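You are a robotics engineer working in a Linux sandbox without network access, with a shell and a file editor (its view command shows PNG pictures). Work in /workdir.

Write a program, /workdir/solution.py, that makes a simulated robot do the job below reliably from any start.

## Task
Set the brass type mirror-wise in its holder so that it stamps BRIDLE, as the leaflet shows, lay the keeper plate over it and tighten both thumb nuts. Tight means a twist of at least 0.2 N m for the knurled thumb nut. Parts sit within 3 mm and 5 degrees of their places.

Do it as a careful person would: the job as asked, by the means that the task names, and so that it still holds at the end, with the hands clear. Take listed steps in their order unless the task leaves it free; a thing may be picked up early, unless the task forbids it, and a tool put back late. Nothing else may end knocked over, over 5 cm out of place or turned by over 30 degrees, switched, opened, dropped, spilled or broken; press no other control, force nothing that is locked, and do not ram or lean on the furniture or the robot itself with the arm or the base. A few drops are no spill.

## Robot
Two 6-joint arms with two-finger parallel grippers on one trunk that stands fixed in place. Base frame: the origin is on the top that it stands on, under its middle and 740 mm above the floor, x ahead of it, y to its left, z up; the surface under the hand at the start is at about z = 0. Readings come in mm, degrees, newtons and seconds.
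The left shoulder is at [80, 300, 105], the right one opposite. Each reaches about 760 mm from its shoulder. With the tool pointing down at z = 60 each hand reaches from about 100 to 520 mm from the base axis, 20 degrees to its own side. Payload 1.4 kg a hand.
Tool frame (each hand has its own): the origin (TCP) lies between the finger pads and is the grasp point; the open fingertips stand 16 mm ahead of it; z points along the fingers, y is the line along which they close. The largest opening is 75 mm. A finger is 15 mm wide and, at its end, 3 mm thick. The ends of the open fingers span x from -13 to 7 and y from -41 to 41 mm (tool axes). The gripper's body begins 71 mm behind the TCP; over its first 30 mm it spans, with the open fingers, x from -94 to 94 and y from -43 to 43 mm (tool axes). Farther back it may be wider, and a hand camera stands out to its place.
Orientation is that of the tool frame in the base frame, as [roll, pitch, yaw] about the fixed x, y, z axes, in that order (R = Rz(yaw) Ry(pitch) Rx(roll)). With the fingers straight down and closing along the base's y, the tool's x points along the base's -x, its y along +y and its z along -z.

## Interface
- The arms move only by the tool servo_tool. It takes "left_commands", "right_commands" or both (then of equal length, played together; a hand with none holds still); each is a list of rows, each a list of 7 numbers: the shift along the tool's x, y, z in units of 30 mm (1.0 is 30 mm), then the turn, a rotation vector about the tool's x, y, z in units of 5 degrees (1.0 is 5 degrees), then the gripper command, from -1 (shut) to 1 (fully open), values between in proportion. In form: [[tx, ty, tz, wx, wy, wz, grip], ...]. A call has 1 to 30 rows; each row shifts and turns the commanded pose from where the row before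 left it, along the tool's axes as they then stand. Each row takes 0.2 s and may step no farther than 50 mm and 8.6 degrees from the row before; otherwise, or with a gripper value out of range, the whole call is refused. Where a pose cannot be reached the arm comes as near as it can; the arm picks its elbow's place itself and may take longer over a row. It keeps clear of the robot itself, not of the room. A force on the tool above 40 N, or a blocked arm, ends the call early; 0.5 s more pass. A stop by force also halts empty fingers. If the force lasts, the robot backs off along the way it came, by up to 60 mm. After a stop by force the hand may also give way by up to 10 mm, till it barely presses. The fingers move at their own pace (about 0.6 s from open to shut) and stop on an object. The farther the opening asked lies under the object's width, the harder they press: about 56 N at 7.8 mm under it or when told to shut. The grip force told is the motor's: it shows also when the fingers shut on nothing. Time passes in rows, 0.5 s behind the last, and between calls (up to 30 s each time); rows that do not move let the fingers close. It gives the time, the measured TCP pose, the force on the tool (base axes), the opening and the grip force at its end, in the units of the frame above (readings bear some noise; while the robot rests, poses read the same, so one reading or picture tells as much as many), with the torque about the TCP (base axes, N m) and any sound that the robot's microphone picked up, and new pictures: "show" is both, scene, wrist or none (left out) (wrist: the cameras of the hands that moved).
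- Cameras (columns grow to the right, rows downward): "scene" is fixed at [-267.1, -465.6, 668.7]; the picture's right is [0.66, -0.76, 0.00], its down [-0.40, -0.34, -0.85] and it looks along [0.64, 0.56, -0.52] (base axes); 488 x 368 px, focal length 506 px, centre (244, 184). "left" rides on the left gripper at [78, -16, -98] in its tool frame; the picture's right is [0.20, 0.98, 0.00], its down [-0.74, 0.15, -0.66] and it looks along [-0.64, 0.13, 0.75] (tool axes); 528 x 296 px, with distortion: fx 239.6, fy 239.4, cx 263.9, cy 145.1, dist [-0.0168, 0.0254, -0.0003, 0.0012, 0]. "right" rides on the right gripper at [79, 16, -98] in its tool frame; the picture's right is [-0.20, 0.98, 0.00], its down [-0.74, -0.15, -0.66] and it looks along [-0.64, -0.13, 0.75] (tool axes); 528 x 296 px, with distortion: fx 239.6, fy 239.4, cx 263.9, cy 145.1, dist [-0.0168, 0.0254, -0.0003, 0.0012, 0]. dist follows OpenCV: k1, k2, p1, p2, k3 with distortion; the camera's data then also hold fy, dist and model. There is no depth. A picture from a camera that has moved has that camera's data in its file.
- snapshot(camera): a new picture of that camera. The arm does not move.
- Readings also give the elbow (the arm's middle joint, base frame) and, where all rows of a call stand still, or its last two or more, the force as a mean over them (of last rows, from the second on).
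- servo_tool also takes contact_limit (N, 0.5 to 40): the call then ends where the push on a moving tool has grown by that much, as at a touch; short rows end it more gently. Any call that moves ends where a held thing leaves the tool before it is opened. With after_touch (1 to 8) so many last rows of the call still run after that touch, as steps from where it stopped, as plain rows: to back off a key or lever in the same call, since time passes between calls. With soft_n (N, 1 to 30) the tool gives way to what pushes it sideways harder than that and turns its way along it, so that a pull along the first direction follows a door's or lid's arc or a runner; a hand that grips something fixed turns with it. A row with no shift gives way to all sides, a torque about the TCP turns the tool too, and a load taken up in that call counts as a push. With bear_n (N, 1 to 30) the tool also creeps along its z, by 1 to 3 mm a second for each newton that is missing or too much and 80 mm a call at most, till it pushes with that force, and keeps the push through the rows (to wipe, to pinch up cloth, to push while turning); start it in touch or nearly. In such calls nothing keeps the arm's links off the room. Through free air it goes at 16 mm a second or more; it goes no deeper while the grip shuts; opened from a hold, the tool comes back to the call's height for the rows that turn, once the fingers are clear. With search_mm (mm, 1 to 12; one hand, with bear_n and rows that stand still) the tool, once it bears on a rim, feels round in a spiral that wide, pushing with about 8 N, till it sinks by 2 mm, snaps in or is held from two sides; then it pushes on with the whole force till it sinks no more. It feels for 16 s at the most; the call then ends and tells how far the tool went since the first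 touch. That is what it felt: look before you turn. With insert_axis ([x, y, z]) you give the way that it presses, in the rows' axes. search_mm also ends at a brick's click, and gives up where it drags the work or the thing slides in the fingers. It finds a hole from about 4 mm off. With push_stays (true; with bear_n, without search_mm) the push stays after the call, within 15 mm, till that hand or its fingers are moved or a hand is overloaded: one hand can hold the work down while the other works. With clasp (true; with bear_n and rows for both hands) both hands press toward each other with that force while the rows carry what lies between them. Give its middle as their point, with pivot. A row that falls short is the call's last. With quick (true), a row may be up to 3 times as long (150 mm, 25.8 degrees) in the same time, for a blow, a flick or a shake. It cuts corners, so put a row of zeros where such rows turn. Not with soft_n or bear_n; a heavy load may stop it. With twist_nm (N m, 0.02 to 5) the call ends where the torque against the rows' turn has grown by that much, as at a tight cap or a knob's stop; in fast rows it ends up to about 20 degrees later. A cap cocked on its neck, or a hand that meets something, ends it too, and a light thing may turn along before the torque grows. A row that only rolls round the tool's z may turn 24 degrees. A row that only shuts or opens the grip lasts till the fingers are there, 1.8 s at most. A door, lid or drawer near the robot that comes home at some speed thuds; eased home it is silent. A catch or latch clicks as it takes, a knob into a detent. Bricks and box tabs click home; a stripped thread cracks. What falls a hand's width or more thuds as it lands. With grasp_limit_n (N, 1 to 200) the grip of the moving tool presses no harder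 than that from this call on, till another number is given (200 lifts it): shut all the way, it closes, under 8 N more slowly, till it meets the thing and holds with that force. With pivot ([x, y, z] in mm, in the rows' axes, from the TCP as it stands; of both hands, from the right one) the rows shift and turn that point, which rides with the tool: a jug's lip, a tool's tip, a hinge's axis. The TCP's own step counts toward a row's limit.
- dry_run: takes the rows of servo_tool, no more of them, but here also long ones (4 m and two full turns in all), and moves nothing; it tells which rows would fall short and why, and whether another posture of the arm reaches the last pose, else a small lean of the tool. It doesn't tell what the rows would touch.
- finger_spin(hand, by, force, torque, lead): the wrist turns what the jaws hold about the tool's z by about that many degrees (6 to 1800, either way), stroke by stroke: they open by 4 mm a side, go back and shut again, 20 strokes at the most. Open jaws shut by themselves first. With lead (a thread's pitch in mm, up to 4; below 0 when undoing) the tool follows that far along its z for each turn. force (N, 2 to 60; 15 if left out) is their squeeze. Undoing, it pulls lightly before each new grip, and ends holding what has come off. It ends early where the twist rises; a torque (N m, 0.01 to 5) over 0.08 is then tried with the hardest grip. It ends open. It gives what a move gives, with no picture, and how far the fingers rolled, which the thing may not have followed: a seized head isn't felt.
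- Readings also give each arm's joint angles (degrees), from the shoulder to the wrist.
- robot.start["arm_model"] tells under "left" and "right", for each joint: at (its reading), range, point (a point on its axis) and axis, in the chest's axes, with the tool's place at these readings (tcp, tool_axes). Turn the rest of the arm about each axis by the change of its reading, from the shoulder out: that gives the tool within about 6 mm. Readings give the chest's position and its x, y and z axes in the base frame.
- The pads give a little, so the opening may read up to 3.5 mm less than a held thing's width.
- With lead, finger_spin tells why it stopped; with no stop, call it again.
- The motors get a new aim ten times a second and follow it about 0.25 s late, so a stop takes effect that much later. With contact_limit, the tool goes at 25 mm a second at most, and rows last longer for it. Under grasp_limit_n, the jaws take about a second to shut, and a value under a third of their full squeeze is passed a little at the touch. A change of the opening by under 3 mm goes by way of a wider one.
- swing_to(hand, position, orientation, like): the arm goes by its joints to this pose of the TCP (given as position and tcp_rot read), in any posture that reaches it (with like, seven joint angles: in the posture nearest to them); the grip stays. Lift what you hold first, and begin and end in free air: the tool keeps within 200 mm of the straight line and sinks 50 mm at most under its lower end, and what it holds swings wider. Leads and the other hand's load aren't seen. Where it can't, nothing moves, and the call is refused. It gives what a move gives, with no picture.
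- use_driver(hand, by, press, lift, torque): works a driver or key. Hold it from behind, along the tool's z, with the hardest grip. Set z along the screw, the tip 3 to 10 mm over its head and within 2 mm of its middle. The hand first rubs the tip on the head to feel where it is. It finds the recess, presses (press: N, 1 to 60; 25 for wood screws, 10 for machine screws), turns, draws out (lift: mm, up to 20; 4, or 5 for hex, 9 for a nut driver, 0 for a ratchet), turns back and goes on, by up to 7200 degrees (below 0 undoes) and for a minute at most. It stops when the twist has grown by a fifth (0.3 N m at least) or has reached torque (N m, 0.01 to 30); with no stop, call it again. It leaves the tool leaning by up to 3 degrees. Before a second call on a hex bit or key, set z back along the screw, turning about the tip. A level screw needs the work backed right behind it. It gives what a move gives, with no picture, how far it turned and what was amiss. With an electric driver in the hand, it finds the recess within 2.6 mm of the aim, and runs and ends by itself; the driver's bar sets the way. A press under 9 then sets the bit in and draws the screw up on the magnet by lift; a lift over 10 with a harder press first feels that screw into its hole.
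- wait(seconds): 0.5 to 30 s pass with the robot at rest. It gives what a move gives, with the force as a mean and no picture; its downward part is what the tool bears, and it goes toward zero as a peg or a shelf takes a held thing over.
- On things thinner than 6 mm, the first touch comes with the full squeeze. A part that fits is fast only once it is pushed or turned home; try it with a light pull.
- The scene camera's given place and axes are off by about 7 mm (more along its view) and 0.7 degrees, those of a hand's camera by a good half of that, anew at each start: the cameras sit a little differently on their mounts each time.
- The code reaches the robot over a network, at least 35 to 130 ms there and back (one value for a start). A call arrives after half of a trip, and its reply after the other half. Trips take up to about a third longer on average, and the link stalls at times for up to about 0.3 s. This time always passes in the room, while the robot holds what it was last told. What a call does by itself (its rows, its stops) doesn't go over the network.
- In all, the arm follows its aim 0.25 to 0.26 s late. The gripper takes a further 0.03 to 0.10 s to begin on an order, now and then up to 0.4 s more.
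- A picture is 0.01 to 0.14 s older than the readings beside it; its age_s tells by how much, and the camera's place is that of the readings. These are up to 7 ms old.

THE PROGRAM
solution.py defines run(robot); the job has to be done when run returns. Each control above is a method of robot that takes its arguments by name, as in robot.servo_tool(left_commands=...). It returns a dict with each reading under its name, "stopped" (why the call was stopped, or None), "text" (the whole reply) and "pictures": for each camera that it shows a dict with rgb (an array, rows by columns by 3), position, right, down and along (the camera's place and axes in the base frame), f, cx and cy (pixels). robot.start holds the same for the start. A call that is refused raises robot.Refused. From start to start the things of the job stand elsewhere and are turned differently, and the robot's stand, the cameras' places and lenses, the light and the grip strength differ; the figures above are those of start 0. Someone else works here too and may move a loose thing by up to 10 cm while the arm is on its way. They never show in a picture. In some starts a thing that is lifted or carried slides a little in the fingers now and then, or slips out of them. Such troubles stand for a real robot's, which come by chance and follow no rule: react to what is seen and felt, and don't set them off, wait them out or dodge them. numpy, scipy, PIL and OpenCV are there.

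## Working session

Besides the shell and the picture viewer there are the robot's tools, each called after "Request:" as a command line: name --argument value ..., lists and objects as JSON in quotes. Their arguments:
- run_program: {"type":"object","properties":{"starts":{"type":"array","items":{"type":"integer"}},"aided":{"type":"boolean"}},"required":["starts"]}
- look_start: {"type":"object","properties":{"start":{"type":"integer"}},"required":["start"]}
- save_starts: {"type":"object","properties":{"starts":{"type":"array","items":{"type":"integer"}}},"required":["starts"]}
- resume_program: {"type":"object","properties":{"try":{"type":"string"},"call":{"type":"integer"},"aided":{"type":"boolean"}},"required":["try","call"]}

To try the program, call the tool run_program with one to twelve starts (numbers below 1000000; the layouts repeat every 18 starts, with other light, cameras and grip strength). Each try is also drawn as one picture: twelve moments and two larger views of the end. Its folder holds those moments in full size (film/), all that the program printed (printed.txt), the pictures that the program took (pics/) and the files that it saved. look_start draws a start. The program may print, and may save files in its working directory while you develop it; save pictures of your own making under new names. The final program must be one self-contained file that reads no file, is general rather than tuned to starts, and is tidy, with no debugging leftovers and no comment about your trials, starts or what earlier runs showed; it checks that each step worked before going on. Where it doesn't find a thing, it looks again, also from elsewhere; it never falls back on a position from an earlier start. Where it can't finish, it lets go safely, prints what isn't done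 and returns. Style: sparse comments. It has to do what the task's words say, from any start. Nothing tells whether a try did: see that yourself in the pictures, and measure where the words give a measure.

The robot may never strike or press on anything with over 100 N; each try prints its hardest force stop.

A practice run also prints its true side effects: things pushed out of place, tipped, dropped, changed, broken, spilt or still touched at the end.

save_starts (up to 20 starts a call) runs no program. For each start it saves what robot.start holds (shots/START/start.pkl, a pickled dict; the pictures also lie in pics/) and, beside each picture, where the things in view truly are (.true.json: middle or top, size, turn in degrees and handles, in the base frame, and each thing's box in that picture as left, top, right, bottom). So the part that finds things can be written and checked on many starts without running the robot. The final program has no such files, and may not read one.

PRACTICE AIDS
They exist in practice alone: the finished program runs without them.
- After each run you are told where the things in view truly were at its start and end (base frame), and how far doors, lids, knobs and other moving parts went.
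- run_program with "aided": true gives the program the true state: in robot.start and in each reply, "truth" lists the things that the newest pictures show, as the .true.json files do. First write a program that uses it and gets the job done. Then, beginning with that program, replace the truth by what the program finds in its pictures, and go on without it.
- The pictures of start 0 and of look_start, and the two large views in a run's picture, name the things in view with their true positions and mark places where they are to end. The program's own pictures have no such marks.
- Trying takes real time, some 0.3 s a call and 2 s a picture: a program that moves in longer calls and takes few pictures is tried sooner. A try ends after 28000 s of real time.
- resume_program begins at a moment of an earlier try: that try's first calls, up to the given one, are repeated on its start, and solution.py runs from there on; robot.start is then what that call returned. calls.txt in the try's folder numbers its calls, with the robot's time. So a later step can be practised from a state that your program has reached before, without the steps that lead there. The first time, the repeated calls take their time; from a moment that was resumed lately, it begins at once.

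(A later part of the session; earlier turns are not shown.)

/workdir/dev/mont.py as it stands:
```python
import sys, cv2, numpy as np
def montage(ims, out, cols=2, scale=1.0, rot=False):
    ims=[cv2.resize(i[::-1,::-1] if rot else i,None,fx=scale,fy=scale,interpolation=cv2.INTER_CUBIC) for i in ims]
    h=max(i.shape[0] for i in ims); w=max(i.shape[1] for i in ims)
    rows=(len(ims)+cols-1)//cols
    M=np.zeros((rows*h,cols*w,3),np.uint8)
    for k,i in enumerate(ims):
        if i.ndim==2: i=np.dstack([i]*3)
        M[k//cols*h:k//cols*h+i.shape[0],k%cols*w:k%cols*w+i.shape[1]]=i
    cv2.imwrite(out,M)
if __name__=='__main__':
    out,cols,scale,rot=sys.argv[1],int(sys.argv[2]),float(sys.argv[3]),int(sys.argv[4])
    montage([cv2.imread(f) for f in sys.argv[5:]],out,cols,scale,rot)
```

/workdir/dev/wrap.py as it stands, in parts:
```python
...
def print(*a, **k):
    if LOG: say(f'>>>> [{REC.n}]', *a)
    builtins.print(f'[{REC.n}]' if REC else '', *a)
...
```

Request:
run_program --starts '[3006,3025,3044,3063,3082,3101,3120,3139,3158,3177,3196,3215]'

```text
start 3006: the program ran to its end; ended at 962 s after 485 calls; force stops 0; side effects: none; picture: runs/023_start3006/film.png
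truly, at the start (base frame, mm): brass letter b block middle [238.0, 26.0, 26.0], turned 53.0 degrees; brass letter r block middle [501.0, 318.0, 26.0], turned -38.0 degrees; brass letter i block middle [412.0, -124.0, 26.0], turned 80.0 degrees; brass letter d block middle [439.0, 458.0, 26.0], turned -64.0 degrees; brass letter l block middle [352.0, 51.0, 26.0], turned 85.0 degrees; brass letter e block middle [355.0, 187.0, 26.0], turned 27.0 degrees; slotted keeper plate middle [285.0, 185.0, 23.0], turned -90.0 degrees; knurled thumb nut middle [478.0, 207.0, 15.0], turned -5.0 degrees; knurled thumb nut middle [438.0, -254.0, 15.0], turned 26.0 degrees; brass letter t block middle [410.0, 370.0, 26.0], turned -97.0 degrees; steel type holder middle [415.0, 135.0, 28.0], turned -90.0 degrees; brass type work board middle [450.0, 135.0, 10.0], turned -90.0 degrees; brass letter h block middle [270.0, -170.0, 26.0], turned -84.0 degrees; brass letter p block middle [270.0, 440.0, 26.0], turned -95.0 degrees; brass type leaflet middle [629.0, 135.0, 142.0], turned -90.0 degrees
truly, at the end (base frame, mm): brass letter b block middle [414.0, 83.0, 36.0], turned -90.0 degrees; brass letter r block middle [415.0, 103.0, 36.0], turned -90.0 degrees; brass letter i block middle [415.0, 123.0, 36.0], turned 90.0 degrees; brass letter d block middle [415.0, 143.0, 36.0], turned -90.0 degrees; brass letter l block middle [415.0, 163.0, 36.0], turned -90.0 degrees; brass letter e block middle [415.0, 185.0, 36.0], turned -90.0 degrees; slotted keeper plate middle [414.0, 134.0, 33.0], turned -90.0 degrees; knurled thumb nut middle [415.0, 35.0, 43.0], turned -47.0 degrees; knurled thumb nut middle [415.0, 235.0, 43.0], turned 1.0 degrees; brass letter p block middle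 [270.0, 440.0, 26.0], turned -95.0 degrees; brass letter t block middle [410.0, 370.0, 26.0], turned -97.0 degrees; brass letter h block middle [270.0, -170.0, 26.0], turned -84.0 degrees; steel type holder middle [415.0, 135.0, 28.0], turned -90.0 degrees; brass type work board middle [450.0, 135.0, 10.0], turned -90.0 degrees; brass type leaflet middle [629.0, 135.0, 142.0], turned -90.0 degrees
Setback: the B block slipped out of the hand.
Setback: the E block did not go into the pocket.
The type is set to stamp BRIDLE, the keeper plate is on and both nuts are tight.

start 3025: the program ran to its end; ended at 881 s after 442 calls; force stops 0; side effects: none; picture: runs/023_start3025/film.png
truly, at the start (base frame, mm): brass letter b block middle [438.0, -191.0, 26.0], turned -152.0 degrees; brass letter i block middle [469.0, -106.0, 26.0], turned 14.0 degrees; brass letter l block middle [342.0, -144.0, 26.0], turned -163.0 degrees; brass letter e block middle [494.0, 256.0, 26.0], turned 88.0 degrees; slotted keeper plate middle [285.0, 185.0, 23.0], turned -90.0 degrees; knurled thumb nut middle [481.0, 148.0, 15.0], turned -114.0 degrees; knurled thumb nut middle [310.0, 26.0, 15.0], turned -30.0 degrees; brass letter t block middle [410.0, 370.0, 26.0], turned -97.0 degrees; steel type holder middle [415.0, 135.0, 28.0], turned -90.0 degrees; brass type work board middle [450.0, 135.0, 10.0], turned -90.0 degrees; brass letter h block middle [270.0, -170.0, 26.0], turned -84.0 degrees; brass letter p block middle [270.0, 440.0, 26.0], turned -95.0 degrees; brass type leaflet middle [629.0, 135.0, 142.0], turned -90.0 degrees
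truly, at the end (base frame, mm): brass letter b block middle [415.0, 84.0, 36.0], turned -90.0 degrees; brass letter r block middle [415.0, 104.0, 36.0], turned -90.0 degrees; brass letter i block middle [415.0, 124.0, 36.0], turned -90.0 degrees; brass letter d block middle [415.0, 144.0, 36.0], turned -90.0 degrees; brass letter l block middle [416.0, 164.0, 36.0], turned -90.0 degrees; brass letter e block middle [415.0, 186.0, 36.0], turned -90.0 degrees; slotted keeper plate middle [415.0, 135.0, 33.0], turned -89.0 degrees; knurled thumb nut middle [415.0, 235.0, 43.0], turned -154.0 degrees; knurled thumb nut middle [415.0, 35.0, 43.0], turned -43.0 degrees; brass letter p block middle [270.0, 440.0, 26.0], turned -95.0 degrees; brass letter t block middle [410.0, 370.0, 26.0], turned -97.0 degrees; brass letter h block middle [270.0, -170.0, 26.0], turned -84.0 degrees; steel type holder middle [415.0, 135.0, 28.0], turned -90.0 degrees; brass type work board middle [450.0, 135.0, 10.0], turned -90.0 degrees; brass type leaflet middle [629.0, 135.0, 142.0], turned -90.0 degrees
The type is set to stamp BRIDLE, the keeper plate is on and both nuts are tight.

start 3044: the program ran to its end; ended at 868 s after 449 calls; force stops 0; side effects: none; picture: runs/023_start3044/film.png
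truly, at the start (base frame, mm): brass letter b block middle [428.0, -115.0, 26.0], turned 82.0 degrees; brass letter r block middle [316.0, 341.0, 26.0], turned 145.0 degrees; brass letter i block middle [445.0, -179.0, 26.0], turned -45.0 degrees; brass letter d block middle [504.0, 454.0, 26.0], turned -58.0 degrees; brass letter l block middle [277.0, 49.0, 26.0], turned -31.0 degrees; brass letter e block middle [544.0, 30.0, 26.0], turned -6.0 degrees; slotted keeper plate middle [335.0, 135.0, 23.0], turned -90.0 degrees; knurled thumb nut middle [547.0, 305.0, 15.0], turned 160.0 degrees; knurled thumb nut middle [483.0, -306.0, 15.0], turned -112.0 degrees; brass letter t block middle [460.0, 320.0, 26.0], turned -97.0 degrees; brass letter h block middle [320.0, -220.0, 26.0], turned -84.0 degrees; brass letter p block middle [320.0, 390.0, 26.0], turned -95.0 degrees; steel type holder middle [465.0, 85.0, 28.0], turned -90.0 degrees; brass type work board middle [500.0, 85.0, 10.0], turned -90.0 degrees; brass type leaflet middle [679.0, 85.0, 142.0], turned -90.0 degrees
truly, at the end (base frame, mm): brass letter b block middle [465.0, 33.0, 36.0], turned -90.0 degrees; brass letter r block middle [465.0, 54.0, 36.0], turned -90.0 degrees; brass letter i block middle [465.0, 74.0, 36.0], turned -90.0 degrees; brass letter d block middle [465.0, 94.0, 36.0], turned -90.0 degrees; brass letter l block middle [465.0, 114.0, 36.0], turned -90.0 degrees; brass letter e block middle [465.0, 134.0, 36.0], turned -91.0 degrees; slotted keeper plate middle [464.0, 84.0, 33.0], turned -90.0 degrees; knurled thumb nut middle [465.0, 185.0, 43.0], turned 104.0 degrees; knurled thumb nut middle [465.0, -15.0, 43.0], turned -78.0 degrees; brass letter p block middle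 [320.0, 390.0, 26.0], turned -95.0 degrees; brass letter h block middle [320.0, -220.0, 26.0], turned -84.0 degrees; brass letter t block middle [460.0, 320.0, 26.0], turned -97.0 degrees; steel type holder middle [465.0, 85.0, 28.0], turned -90.0 degrees; brass type work board middle [500.0, 85.0, 10.0], turned -90.0 degrees
Setback: the I block was not caught.
The type is set to stamp BRIDLE, the keeper plate is on and both nuts are tight.

start 3063: the program ran to its end; ended at 873 s after 420 calls; force stops 0; side effects: none; picture: runs/023_start3063/film.png
truly, at the start (base frame, mm): brass letter b block middle [352.0, 105.0, 26.0], turned -80.0 degrees; brass letter r block middle [492.0, 451.0, 26.0], turned -101.0 degrees; brass letter i block middle [287.0, -223.0, 26.0], turned -108.0 degrees; brass letter d block middle [194.0, 343.0, 26.0], turned -13.0 degrees; brass letter l block middle [244.0, 17.0, 26.0], turned -85.0 degrees; brass letter e block middle [504.0, 161.0, 26.0], turned -173.0 degrees; slotted keeper plate middle [285.0, 185.0, 23.0], turned -90.0 degrees; knurled thumb nut middle [362.0, 497.0, 15.0], turned 95.0 degrees; knurled thumb nut middle [193.0, 44.0, 15.0], turned -158.0 degrees; brass letter t block middle [410.0, 370.0, 26.0], turned -97.0 degrees; steel type holder middle [415.0, 135.0, 28.0], turned -90.0 degrees; brass type work board middle [450.0, 135.0, 10.0], turned -90.0 degrees; brass letter h block middle [270.0, -170.0, 26.0], turned -84.0 degrees; brass letter p block middle [270.0, 440.0, 26.0], turned -95.0 degrees; brass type leaflet middle [629.0, 135.0, 142.0], turned -90.0 degrees
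truly, at the end (base frame, mm): brass letter b block middle [415.0, 84.0, 36.0], turned -90.0 degrees; brass letter r block middle [415.0, 104.0, 36.0], turned -90.0 degrees; brass letter i block middle [415.0, 124.0, 36.0], turned -90.0 degrees; brass letter d block middle [415.0, 144.0, 36.0], turned -90.0 degrees; brass letter l block middle [415.0, 164.0, 36.0], turned -90.0 degrees; brass letter e block middle [415.0, 185.0, 36.0], turned -90.0 degrees; slotted keeper plate middle [414.0, 135.0, 33.0], turned -90.0 degrees; knurled thumb nut middle [415.0, 235.0, 43.0], turned 76.0 degrees; knurled thumb nut middle [415.0, 35.0, 43.0], turned 161.0 degrees; brass letter p block middle [270.0, 440.0, 26.0], turned -95.0 degrees; brass letter t block middle [410.0, 370.0, 26.0], turned -97.0 degrees; brass letter h block middle [270.0, -170.0, 26.0], turned -84.0 degrees; steel type holder middle [415.0, 135.0, 28.0], turned -90.0 degrees; brass type work board middle [450.0, 135.0, 10.0], turned -90.0 degrees; brass type leaflet middle [629.0, 135.0, 142.0], turned -90.0 degrees
Setback: the D block slipped out of the hand.
The type is set to stamp BRIDLE, the keeper plate is on and both nuts are tight.

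start 3082: the program ran to its end; ended at 832 s after 412 calls; force stops 0; side effects: none; picture: runs/023_start3082/film.png
truly, at the start (base frame, mm): brass letter b block middle [432.0, -147.0, 26.0], turned 103.0 degrees; brass letter r block middle [483.0, 177.0, 26.0], turned 128.0 degrees; brass letter i block middle [174.0, 18.0, 26.0], turned -149.0 degrees; brass letter d block middle [369.0, 444.0, 26.0], turned 14.0 degrees; brass letter l block middle [197.0, 118.0, 26.0], turned -139.0 degrees; brass letter e block middle [211.0, 416.0, 26.0], turned 5.0 degrees; slotted keeper plate middle [285.0, 185.0, 23.0], turned -90.0 degrees; knurled thumb nut middle [451.0, 517.0, 15.0], turned 28.0 degrees; knurled thumb nut middle [470.0, -89.0, 15.0], turned 57.0 degrees; brass letter p block middle [270.0, 440.0, 26.0], turned -95.0 degrees; brass letter t block middle [410.0, 370.0, 26.0], turned -97.0 degrees; steel type holder middle [415.0, 135.0, 28.0], turned -90.0 degrees; brass type work board middle [450.0, 135.0, 10.0], turned -90.0 degrees
truly, at the end (base frame, mm): brass letter b block middle [415.0, 84.0, 36.0], turned -90.0 degrees; brass letter r block middle [415.0, 104.0, 36.0], turned -90.0 degrees; brass letter i block middle [415.0, 124.0, 36.0], turned -90.0 degrees; brass letter d block middle [415.0, 144.0, 36.0], turned -90.0 degrees; brass letter l block middle [415.0, 164.0, 36.0], turned -90.0 degrees; slotted keeper plate middle [415.0, 135.0, 33.0], turned -90.0 degrees; knurled thumb nut middle [415.0, 235.0, 43.0], turned -39.0 degrees; knurled thumb nut middle [415.0, 35.0, 43.0], turned 40.0 degrees; brass letter p block middle [270.0, 440.0, 26.0], turned -95.0 degrees; brass letter t block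 middle [410.0, 370.0, 26.0], turned -97.0 degrees; brass letter h block middle [270.0, -170.0, 26.0], turned -84.0 degrees; steel type holder middle [415.0, 135.0, 28.0], turned -90.0 degrees; brass type work board middle [450.0, 135.0, 10.0], turned -90.0 degrees; brass type leaflet middle [629.0, 135.0, 142.0], turned -90.0 degrees
The type is set to stamp BRIDLE, the keeper plate is on and both nuts are tight.

start 3101: the program ran to its end; ended at 914 s after 477 calls; force stops 0; side effects: none; picture: runs/023_start3101/film.png
truly, at the start (base frame, mm): brass letter b block middle [267.0, -209.0, 26.0], turned -97.0 degrees; brass letter r block middle [236.0, 286.0, 26.0], turned 111.0 degrees; brass letter i block middle [543.0, -122.0, 26.0], turned -143.0 degrees; brass letter d block middle [550.0, 258.0, 26.0], turned 58.0 degrees; brass letter l block middle [464.0, -310.0, 26.0], turned 50.0 degrees; brass letter e block middle [271.0, 88.0, 26.0], turned 141.0 degrees; slotted keeper plate middle [335.0, 135.0, 23.0], turned -90.0 degrees; knurled thumb nut middle [438.0, 252.0, 15.0], turned 159.0 degrees; knurled thumb nut middle [398.0, 61.0, 15.0], turned -14.0 degrees; brass letter t block middle [460.0, 320.0, 26.0], turned -97.0 degrees; brass letter h block middle [320.0, -220.0, 26.0], turned -84.0 degrees; brass letter p block middle [320.0, 390.0, 26.0], turned -95.0 degrees; steel type holder middle [465.0, 85.0, 28.0], turned -90.0 degrees; brass type work board middle [500.0, 85.0, 10.0], turned -90.0 degrees; brass type leaflet middle [679.0, 85.0, 142.0], turned -90.0 degrees
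truly, at the end (base frame, mm): brass letter b block middle [465.0, 34.0, 36.0], turned -90.0 degrees; brass letter r block middle [465.0, 54.0, 36.0], turned -90.0 degrees; brass letter i block middle [465.0, 74.0, 36.0], turned -90.0 degrees; brass letter d block middle [465.0, 94.0, 36.0], turned -90.0 degrees; brass letter l block middle [465.0, 114.0, 36.0], turned -90.0 degrees; brass letter e block middle [465.0, 136.0, 36.0], turned -90.0 degrees; slotted keeper plate middle [464.0, 85.0, 33.0], turned -90.0 degrees; knurled thumb nut middle [465.0, 185.0, 43.0], turned 119.0 degrees; knurled thumb nut middle [465.0, -15.0, 43.0], turned -59.0 degrees; brass letter p block middle [320.0, 390.0, 26.0], turned -95.0 degrees; brass letter h block middle [320.0, -220.0, 26.0], turned -84.0 degrees; brass letter t block middle [460.0, 320.0, 26.0], turned -97.0 degrees; steel type holder middle [465.0, 85.0, 28.0], turned -90.0 degrees; brass type work board middle [500.0, 85.0, 10.0], turned -90.0 degrees
The type is set to stamp BRIDLE, the keeper plate is on and both nuts are tight.

start 3120: the program ran to its end; ended at 884 s after 432 calls; force stops 0; side effects: none; picture: runs/023_start3120/film.png
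truly, at the start (base frame, mm): brass letter b block middle [257.0, -148.0, 26.0], turned 147.0 degrees; brass letter r block middle [459.0, 387.0, 26.0], turned -178.0 degrees; brass letter i block middle [257.0, 45.0, 26.0], turned 45.0 degrees; brass letter d block middle [512.0, 385.0, 26.0], turned 29.0 degrees; brass letter l block middle [439.0, -107.0, 26.0], turned -24.0 degrees; brass letter e block middle [521.0, 139.0, 26.0], turned 177.0 degrees; slotted keeper plate middle [335.0, 135.0, 23.0], turned -90.0 degrees; knurled thumb nut middle [510.0, 447.0, 15.0], turned -50.0 degrees; knurled thumb nut middle [403.0, -295.0, 15.0], turned -149.0 degrees; brass letter t block middle [460.0, 320.0, 26.0], turned -97.0 degrees; brass letter p block middle [320.0, 390.0, 26.0], turned -95.0 degrees; steel type holder middle [465.0, 85.0, 28.0], turned -90.0 degrees; brass type work board middle [500.0, 85.0, 10.0], turned -90.0 degrees; brass type leaflet middle [679.0, 85.0, 142.0], turned -90.0 degrees
truly, at the end (base frame, mm): brass letter b block middle [465.0, 34.0, 36.0], turned -90.0 degrees; brass letter r block middle [465.0, 54.0, 36.0], turned -90.0 degrees; brass letter i block middle [465.0, 74.0, 36.0], turned 90.0 degrees; brass letter d block middle [465.0, 94.0, 36.0], turned -90.0 degrees; brass letter l block middle [465.0, 114.0, 36.0], turned -90.0 degrees; brass letter e block middle [465.0, 136.0, 36.0], turned -90.0 degrees; slotted keeper plate middle [464.0, 84.0, 33.0], turned -90.0 degrees; knurled thumb nut middle [465.0, 185.0, 43.0], turned -77.0 degrees; knurled thumb nut middle [465.0, -15.0, 43.0], turned -117.0 degrees; brass letter p block middle [320.0, 390.0, 26.0], turned -95.0 degrees; brass letter h block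 middle [320.0, -220.0, 26.0], turned -84.0 degrees; brass letter t block middle [460.0, 320.0, 26.0], turned -97.0 degrees; steel type holder middle [465.0, 85.0, 28.0], turned -90.0 degrees; brass type work board middle [500.0, 85.0, 10.0], turned -90.0 degrees
The type is set to stamp BRIDLE, the keeper plate is on and both nuts are tight.

start 3139: the program ran to its end; ended at 836 s after 440 calls; force stops 0; side effects: none; picture: runs/023_start3139/film.png
truly, at the start (base frame, mm): brass letter b block middle [402.0, 176.0, 26.0], turned -101.0 degrees; brass letter r block middle [517.0, 406.0, 26.0], turned -179.0 degrees; brass letter i block middle [532.0, -10.0, 26.0], turned -70.0 degrees; brass letter d block middle [400.0, 93.0, 26.0], turned 118.0 degrees; brass letter l block middle [422.0, -153.0, 26.0], turned 176.0 degrees; brass letter e block middle [461.0, 252.0, 26.0], turned -115.0 degrees; slotted keeper plate middle [335.0, 135.0, 23.0], turned -90.0 degrees; knurled thumb nut middle [390.0, 222.0, 15.0], turned 85.0 degrees; knurled thumb nut middle [478.0, -112.0, 15.0], turned 56.0 degrees; brass letter t block middle [460.0, 320.0, 26.0], turned -97.0 degrees; brass letter h block middle [320.0, -220.0, 26.0], turned -84.0 degrees; brass letter p block middle [320.0, 390.0, 26.0], turned -95.0 degrees; steel type holder middle [465.0, 85.0, 28.0], turned -90.0 degrees; brass type work board middle [500.0, 85.0, 10.0], turned -90.0 degrees; brass type leaflet middle [679.0, 85.0, 142.0], turned -90.0 degrees
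truly, at the end (base frame, mm): brass letter b block middle [465.0, 34.0, 36.0], turned -90.0 degrees; brass letter r block middle [465.0, 54.0, 36.0], turned -90.0 degrees; brass letter i block middle [465.0, 74.0, 36.0], turned -90.0 degrees; brass letter d block middle [465.0, 94.0, 36.0], turned -90.0 degrees; brass letter l block middle [465.0, 114.0, 36.0], turned -90.0 degrees; brass letter e block middle [465.0, 135.0, 36.0], turned -90.0 degrees; slotted keeper plate middle [464.0, 84.0, 33.0], turned -90.0 degrees; knurled thumb nut middle [464.0, 185.0, 43.0], turned 76.0 degrees; knurled thumb nut middle [464.0, -15.0, 43.0], turned 60.0 degrees; brass letter p block middle [320.0, 390.0, 26.0], turned -95.0 degrees; brass letter h block middle [320.0, -220.0, 26.0], turned -84.0 degrees; brass letter t block middle [460.0, 320.0, 26.0], turned -97.0 degrees; steel type holder middle [464.0, 85.0, 28.0], turned -90.0 degrees; brass type work board middle [500.0, 85.0, 10.0], turned -90.0 degrees
The type is set to stamp BRIDLE, the keeper plate is on and both nuts are tight.

start 3158: the program ran to its end; ended at 1020 s after 484 calls; force stops 0; side effects: none; picture: runs/023_start3158/film.png
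truly, at the start (base frame, mm): brass letter b block middle [543.0, 66.0, 26.0], turned 129.0 degrees; brass letter r block middle [403.0, 87.0, 26.0], turned 82.0 degrees; brass letter i block middle [459.0, -196.0, 26.0], turned 163.0 degrees; brass letter d block middle [230.0, 98.0, 26.0], turned 98.0 degrees; brass letter l block middle [366.0, -161.0, 26.0], turned -27.0 degrees; brass letter e block middle [498.0, 471.0, 26.0], turned 155.0 degrees; slotted keeper plate middle [335.0, 135.0, 23.0], turned -90.0 degrees; knurled thumb nut middle [539.0, 286.0, 15.0], turned -14.0 degrees; knurled thumb nut middle [518.0, -120.0, 15.0], turned -62.0 degrees; brass letter t block middle [460.0, 320.0, 26.0], turned -97.0 degrees; brass letter h block middle [320.0, -220.0, 26.0], turned -84.0 degrees; brass letter p block middle [320.0, 390.0, 26.0], turned -95.0 degrees; steel type holder middle [465.0, 85.0, 28.0], turned -90.0 degrees; brass type work board middle [500.0, 85.0, 10.0], turned -90.0 degrees; brass type leaflet middle [679.0, 85.0, 142.0], turned -90.0 degrees
truly, at the end (base frame, mm): brass letter b block middle [465.0, 34.0, 36.0], turned -90.0 degrees; brass letter r block middle [466.0, 54.0, 36.0], turned -90.0 degrees; brass letter i block middle [466.0, 74.0, 36.0], turned -90.0 degrees; brass letter d block middle [465.0, 94.0, 36.0], turned -90.0 degrees; brass letter l block middle [465.0, 114.0, 36.0], turned -90.0 degrees; brass letter e block middle [465.0, 136.0, 36.0], turned -90.0 degrees; slotted keeper plate middle [465.0, 84.0, 33.0], turned -90.0 degrees; knurled thumb nut middle [465.0, 185.0, 43.0], turned -37.0 degrees; knurled thumb nut middle [465.0, -15.0, 43.0], turned -73.0 degrees; brass letter h block middle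 [320.0, -220.0, 26.0], turned -84.0 degrees; brass letter t block middle [460.0, 320.0, 26.0], turned -97.0 degrees; steel type holder middle [465.0, 85.0, 28.0], turned -90.0 degrees; brass type work board middle [500.0, 85.0, 10.0], turned -90.0 degrees
Setback: the R block slipped out of the hand.
Setback: the I block slipped out of the hand.
The type is set to stamp BRIDLE, the keeper plate is on and both nuts are tight.

start 3177: the program ran to its end; ended at 926 s after 454 calls; force stops 0; side effects: none; picture: runs/023_start3177/film.png
truly, at the start (base frame, mm): brass letter b block middle [356.0, -178.0, 26.0], turned -23.0 degrees; brass letter r block middle [334.0, 399.0, 26.0], turned -169.0 degrees; brass letter i block middle [232.0, 44.0, 26.0], turned 168.0 degrees; brass letter d block middle [218.0, 344.0, 26.0], turned 113.0 degrees; brass letter l block middle [416.0, -246.0, 26.0], turned -136.0 degrees; brass letter e block middle [355.0, 562.0, 10.0], turned 170.0 degrees; slotted keeper plate middle [285.0, 185.0, 23.0], turned -90.0 degrees; knurled thumb nut middle [301.0, 488.0, 15.0], turned -30.0 degrees; knurled thumb nut middle [440.0, -56.0, 15.0], turned 23.0 degrees; brass letter t block middle [410.0, 370.0, 26.0], turned -97.0 degrees; steel type holder middle [415.0, 135.0, 28.0], turned -90.0 degrees; brass type work board middle [450.0, 135.0, 10.0], turned -90.0 degrees; brass letter h block middle [270.0, -170.0, 26.0], turned -84.0 degrees; brass letter p block middle [270.0, 440.0, 26.0], turned -95.0 degrees; brass type leaflet middle [629.0, 135.0, 142.0], turned -90.0 degrees; coiled belt strap middle [697.0, 276.0, 446.0], turned -113.0 degrees
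truly, at the end (base frame, mm): brass letter b block middle [415.0, 84.0, 36.0], turned -90.0 degrees; brass letter r block middle [415.0, 104.0, 36.0], turned -90.0 degrees; brass letter i block middle [415.0, 124.0, 36.0], turned -90.0 degrees; brass letter d block middle [415.0, 144.0, 36.0], turned -90.0 degrees; brass letter l block middle [415.0, 164.0, 36.0], turned -90.0 degrees; brass letter e block middle [415.0, 186.0, 36.0], turned -90.0 degrees; slotted keeper plate middle [415.0, 135.0, 33.0], turned -90.0 degrees; knurled thumb nut middle [415.0, 235.0, 43.0], turned -53.0 degrees; knurled thumb nut middle [415.0, 35.0, 43.0], turned 22.0 degrees; brass letter p block middle [270.0, 440.0, 26.0], turned -95.0 degrees; brass letter t block middle [410.0, 370.0, 26.0], turned -97.0 degrees; steel type holder middle [415.0, 135.0, 28.0], turned -90.0 degrees; brass type work board middle [450.0, 135.0, 10.0], turned -90.0 degrees; brass type leaflet middle [629.0, 135.0, 142.0], turned -90.0 degrees
Setback: the L block slipped out of the hand.
Setback: no hand can take the nut.
The type is set to stamp BRIDLE, the keeper plate is on and both nuts are tight.

start 3196: the program ran to its end; ended at 784 s after 375 calls; force stops 0; side effects: none; picture: runs/023_start3196/film.png
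truly, at the start (base frame, mm): brass letter b block middle [472.0, 118.0, 26.0], turned 1.0 degrees; brass letter r block middle [407.0, 501.0, 26.0], turned 158.0 degrees; brass letter i block middle [337.0, -242.0, 26.0], turned -139.0 degrees; brass letter d block middle [361.0, 494.0, 26.0], turned -151.0 degrees; brass letter l block middle [199.0, 149.0, 26.0], turned -128.0 degrees; brass letter e block middle [469.0, 451.0, 26.0], turned -172.0 degrees; slotted keeper plate middle [285.0, 185.0, 23.0], turned -90.0 degrees; knurled thumb nut middle [410.0, 294.0, 15.0], turned 58.0 degrees; knurled thumb nut middle [296.0, 17.0, 15.0], turned 27.0 degrees; brass letter p block middle [270.0, 440.0, 26.0], turned -95.0 degrees; brass letter t block middle [410.0, 370.0, 26.0], turned -97.0 degrees; steel type holder middle [415.0, 135.0, 28.0], turned -90.0 degrees; brass type work board middle [450.0, 135.0, 10.0], turned -90.0 degrees
truly, at the end (base frame, mm): brass letter b block middle [415.0, 84.0, 36.0], turned -90.0 degrees; brass letter r block middle [415.0, 104.0, 36.0], turned -90.0 degrees; brass letter i block middle [415.0, 124.0, 36.0], turned -90.0 degrees; brass letter d block middle [415.0, 144.0, 36.0], turned -90.0 degrees; brass letter l block middle [415.0, 164.0, 36.0], turned -90.0 degrees; brass letter e block middle [415.0, 185.0, 36.0], turned -90.0 degrees; slotted keeper plate middle [415.0, 134.0, 33.0], turned -90.0 degrees; knurled thumb nut middle [415.0, 235.0, 43.0], turned 33.0 degrees; knurled thumb nut middle [415.0, 35.0, 43.0], turned -3.0 degrees; brass letter p block middle [270.0, 440.0, 26.0], turned -95.0 degrees; brass letter t block middle [410.0, 370.0, 26.0], turned -97.0 degrees; brass letter h block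 middle [270.0, -170.0, 26.0], turned -84.0 degrees; steel type holder middle [415.0, 135.0, 28.0], turned -90.0 degrees; brass type work board middle [450.0, 135.0, 10.0], turned -90.0 degrees; brass type leaflet middle [629.0, 135.0, 142.0], turned -90.0 degrees
The type is set to stamp BRIDLE, the keeper plate is on and both nuts are tight.

start 3215: the program ran to its end; ended at 780 s after 395 calls; force stops 0; side effects: none; picture: runs/023_start3215/film.png
truly, at the start (base frame, mm): brass letter b block middle [444.0, -163.0, 26.0], turned 152.0 degrees; brass letter r block middle [344.0, 444.0, 26.0], turned -129.0 degrees; brass letter i block middle [151.0, 36.0, 26.0], turned 22.0 degrees; brass letter d block middle [277.0, 501.0, 26.0], turned 106.0 degrees; brass letter l block middle [274.0, -249.0, 26.0], turned -147.0 degrees; brass letter e block middle [223.0, 345.0, 26.0], turned -171.0 degrees; slotted keeper plate middle [235.0, 185.0, 23.0], turned -90.0 degrees; knurled thumb nut middle [182.0, 210.0, 15.0], turned 172.0 degrees; knurled thumb nut middle [132.0, -70.0, 15.0], turned 79.0 degrees; brass letter t block middle [360.0, 370.0, 26.0], turned -97.0 degrees; steel type holder middle [365.0, 135.0, 28.0], turned -90.0 degrees; brass type work board middle [400.0, 135.0, 10.0], turned -90.0 degrees; brass type leaflet middle [579.0, 135.0, 142.0], turned -90.0 degrees; brass letter p block middle [220.0, 440.0, 26.0], turned -95.0 degrees; coiled belt strap middle [647.0, 276.0, 446.0], turned -113.0 degrees; coiled belt strap middle [647.0, 370.0, 449.0], turned 180.0 degrees
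truly, at the end (base frame, mm): brass letter b block middle [365.0, 84.0, 36.0], turned -90.0 degrees; brass letter r block middle [365.0, 104.0, 36.0], turned -90.0 degrees; brass letter i block middle [365.0, 124.0, 36.0], turned 90.0 degrees; brass letter d block middle [365.0, 144.0, 36.0], turned -90.0 degrees; brass letter l block middle [365.0, 164.0, 36.0], turned -90.0 degrees; brass letter e block middle [365.0, 186.0, 36.0], turned -90.0 degrees; slotted keeper plate middle [365.0, 134.0, 33.0], turned -90.0 degrees; knurled thumb nut middle [364.0, 35.0, 43.0], turned 175.0 degrees; knurled thumb nut middle [364.0, 235.0, 43.0], turned 52.0 degrees; brass letter p block middle [220.0, 440.0, 26.0], turned -95.0 degrees; brass letter t block middle [360.0, 370.0, 26.0], turned -97.0 degrees; brass letter h block middle [220.0, -170.0, 26.0], turned -84.0 degrees; steel type holder middle [364.0, 135.0, 28.0], turned -90.0 degrees; brass type work board middle [400.0, 135.0, 10.0], turned -90.0 degrees; brass type leaflet middle [579.0, 135.0, 142.0], turned -90.0 degrees
The type is set to stamp BRIDLE, the keeper plate is on and both nuts are tight.
```

```bash
cd /workdir; cmp solution.py /tmp/final_v1.py && echo same; ls runs/023_start3082 runs/023_start3082/film; ls runs/023_start3082/pics | tail -6
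```

```text
same
runs/023_start3082:
calls.txt
film
film.png
pics
printed.txt
solution.py

runs/023_start3082/film:
00_0s.png
01_42s.png
02_64s.png
03_102s.png
04_145s.png
05_186s.png
06_272s.png
07_339s.png
08_467s.png
09_652s.png
10_724s.png
11_832s.png
452_left.json
452_left.png
455_left.json
455_left.png
463_left.json
463_left.png
```

View /workdir/runs/023_start3082/film.png

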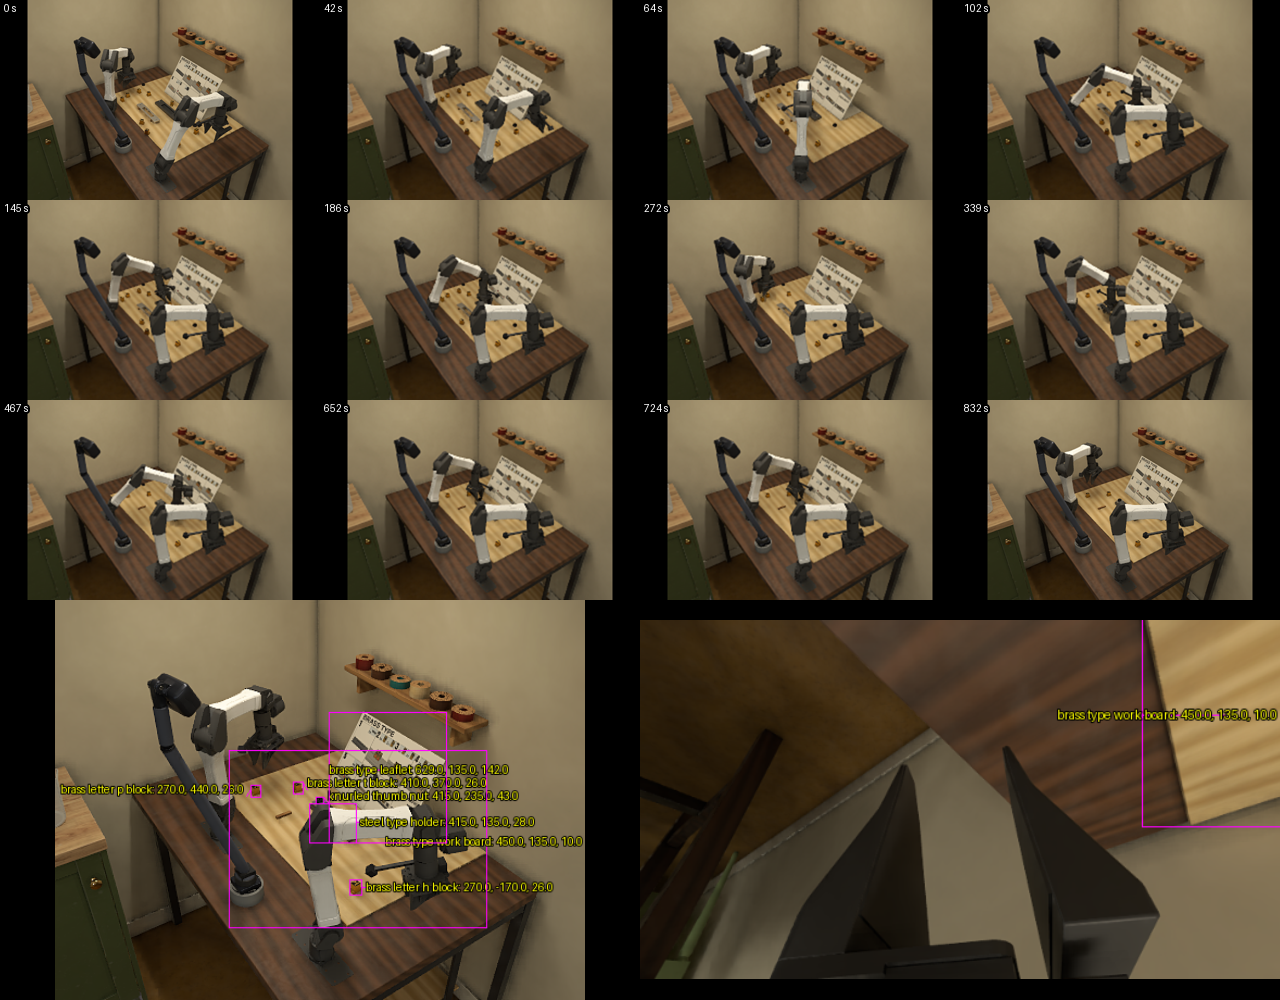

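```bash
cd /workdir; cat > dev/ends.py <<'E'
import sys, glob, os, cv2, numpy as np
sys.path.insert(0,'/workdir/dev')
from mont import montage
ims=[]
for d in sorted(glob.glob(f'/workdir/runs/{sys.argv[1]}_start*')):
    p=sorted(glob.glob(d+'/pics/*.png'), key=lambda f:int(os.path.basename(f).split('_')[0]))
    im=cv2.imread(p[-int(sys.argv[2])]); cv2.putText(im,d.split('start')[-1],(4,16),0,.6,(0,255,255),2); ims.append(im)
montage(ims,'/tmp/m.png',3)
E
python3 dev/ends.py 023 1
```

```text
(no output)
```

View /tmp/m.png

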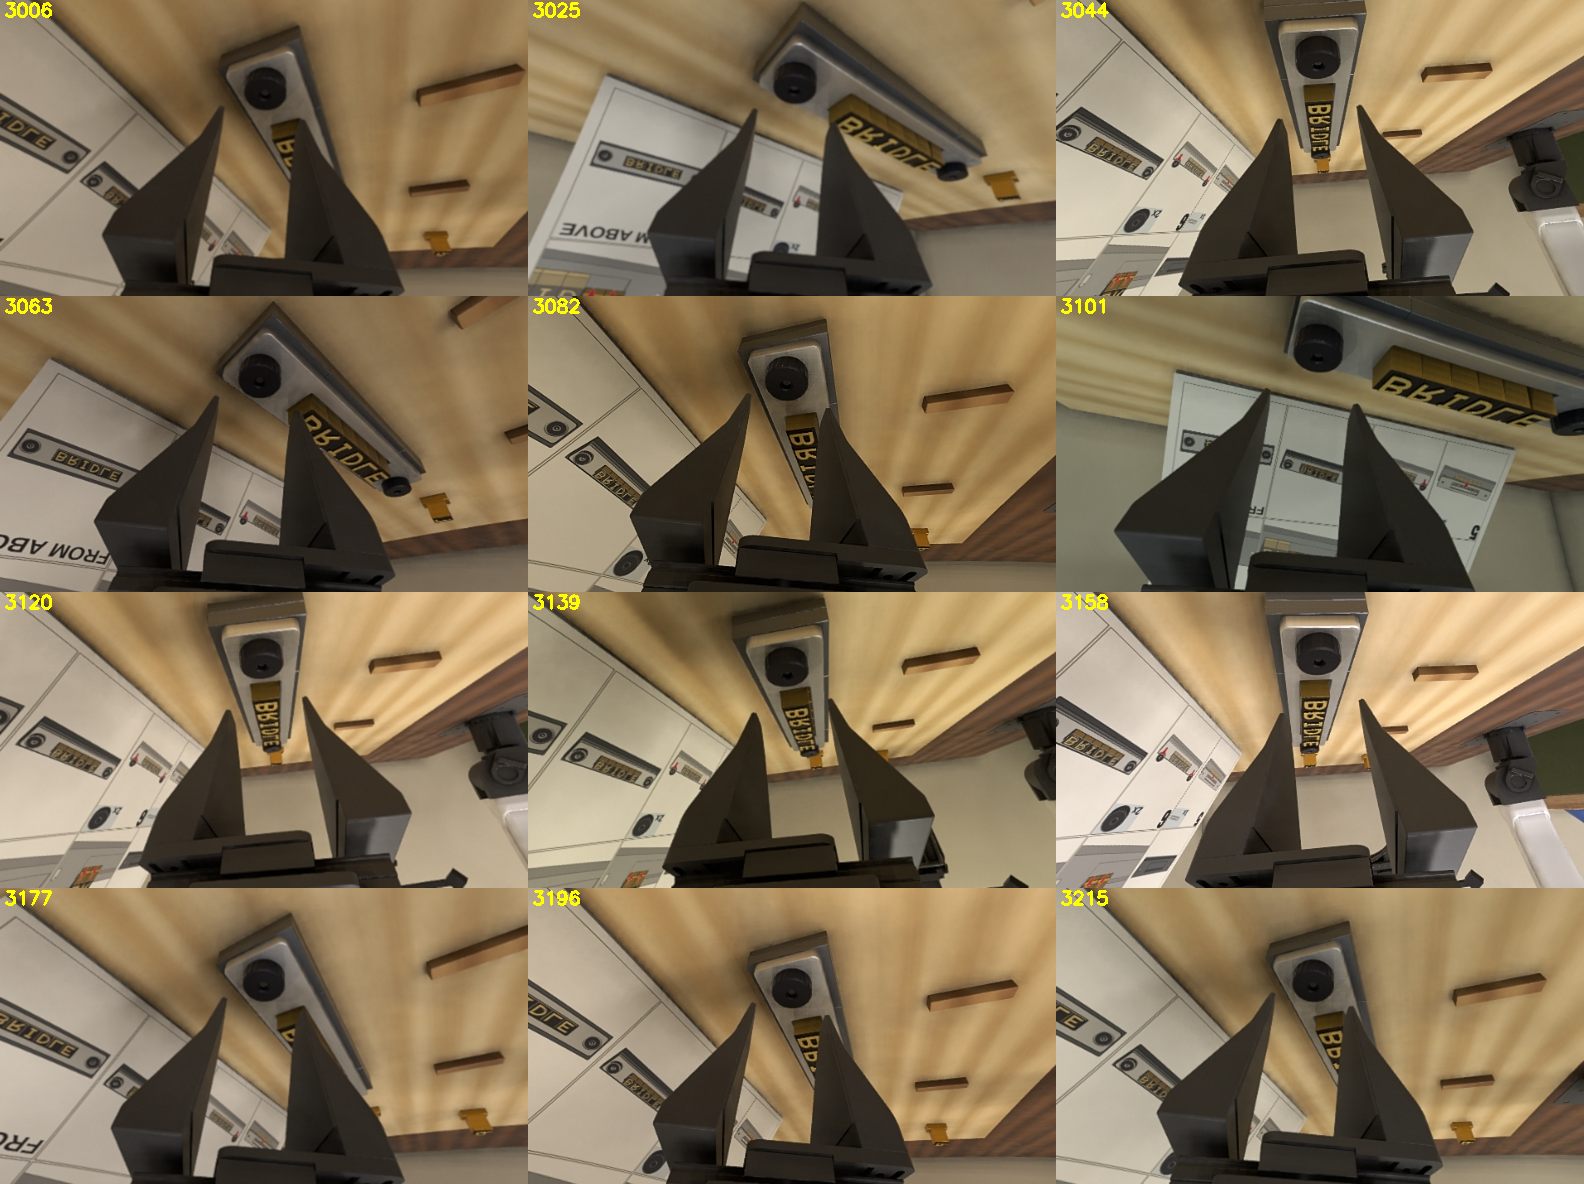

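```bash
cd /workdir; cmp solution.py /tmp/final_v1.py && echo same; ls runs | tail -15; ls runs/023_start3082; ls runs/023_start3082/pics | tail -30; cat dev/ends.py
```

```text
same
022_start212
022_start214
022_start215
023_start3006
023_start3025
023_start3044
023_start3063
023_start3082
023_start3101
023_start3120
023_start3139
023_start3158
023_start3177
023_start3196
023_start3215
calls.txt
film
film.png
pics
printed.txt
solution.py
383_left.json
383_left.png
385_left.json
385_left.png
393_left.json
393_left.png
399_left.json
399_left.png
405_left.json
405_left.png
411_left.json
411_left.png
417_left.json
417_left.png
422_left.json
422_left.png
427_left.json
427_left.png
433_left.json
433_left.png
438_left.json
438_left.png
449_left.json
449_left.png
452_left.json
452_left.png
455_left.json
455_left.png
463_left.json
463_left.png
import sys, glob, os, cv2, numpy as np
sys.path.insert(0,'/workdir/dev')
from mont import montage
ims=[]
for d in sorted(glob.glob(f'/workdir/runs/{sys.argv[1]}_start*')):
    p=sorted(glob.glob(d+'/pics/*.png'), key=lambda f:int(os.path.basename(f).split('_')[0]))
    im=cv2.imread(p[-int(sys.argv[2])]); cv2.putText(im,d.split('start')[-1],(4,16),0,.6,(0,255,255),2); ims.append(im)
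montage(ims,'/tmp/m.png',3)
```

```bash
cd /workdir; cat runs/023_start3082/printed.txt | tail -30; python3 - <<'E'
import sys, glob, os, cv2
sys.path.insert(0,'/workdir/dev')
from mont import montage
p=sorted(glob.glob('/workdir/runs/023_start3082/pics/*.png'), key=lambda f:int(os.path.basename(f).split('_')[0]))
print(len(p))
ims=[]
for f in p[-36::3]:
    im=cv2.resize(cv2.imread(f),(528,296)); cv2.putText(im,os.path.basename(f),(4,16),0,.6,(0,255,255),2); ims.append(im)
montage(ims,'/tmp/m.png',3)
E
```

```text
The type is set to stamp BRIDLE, the keeper plate is on and both nuts are tight.
84
```

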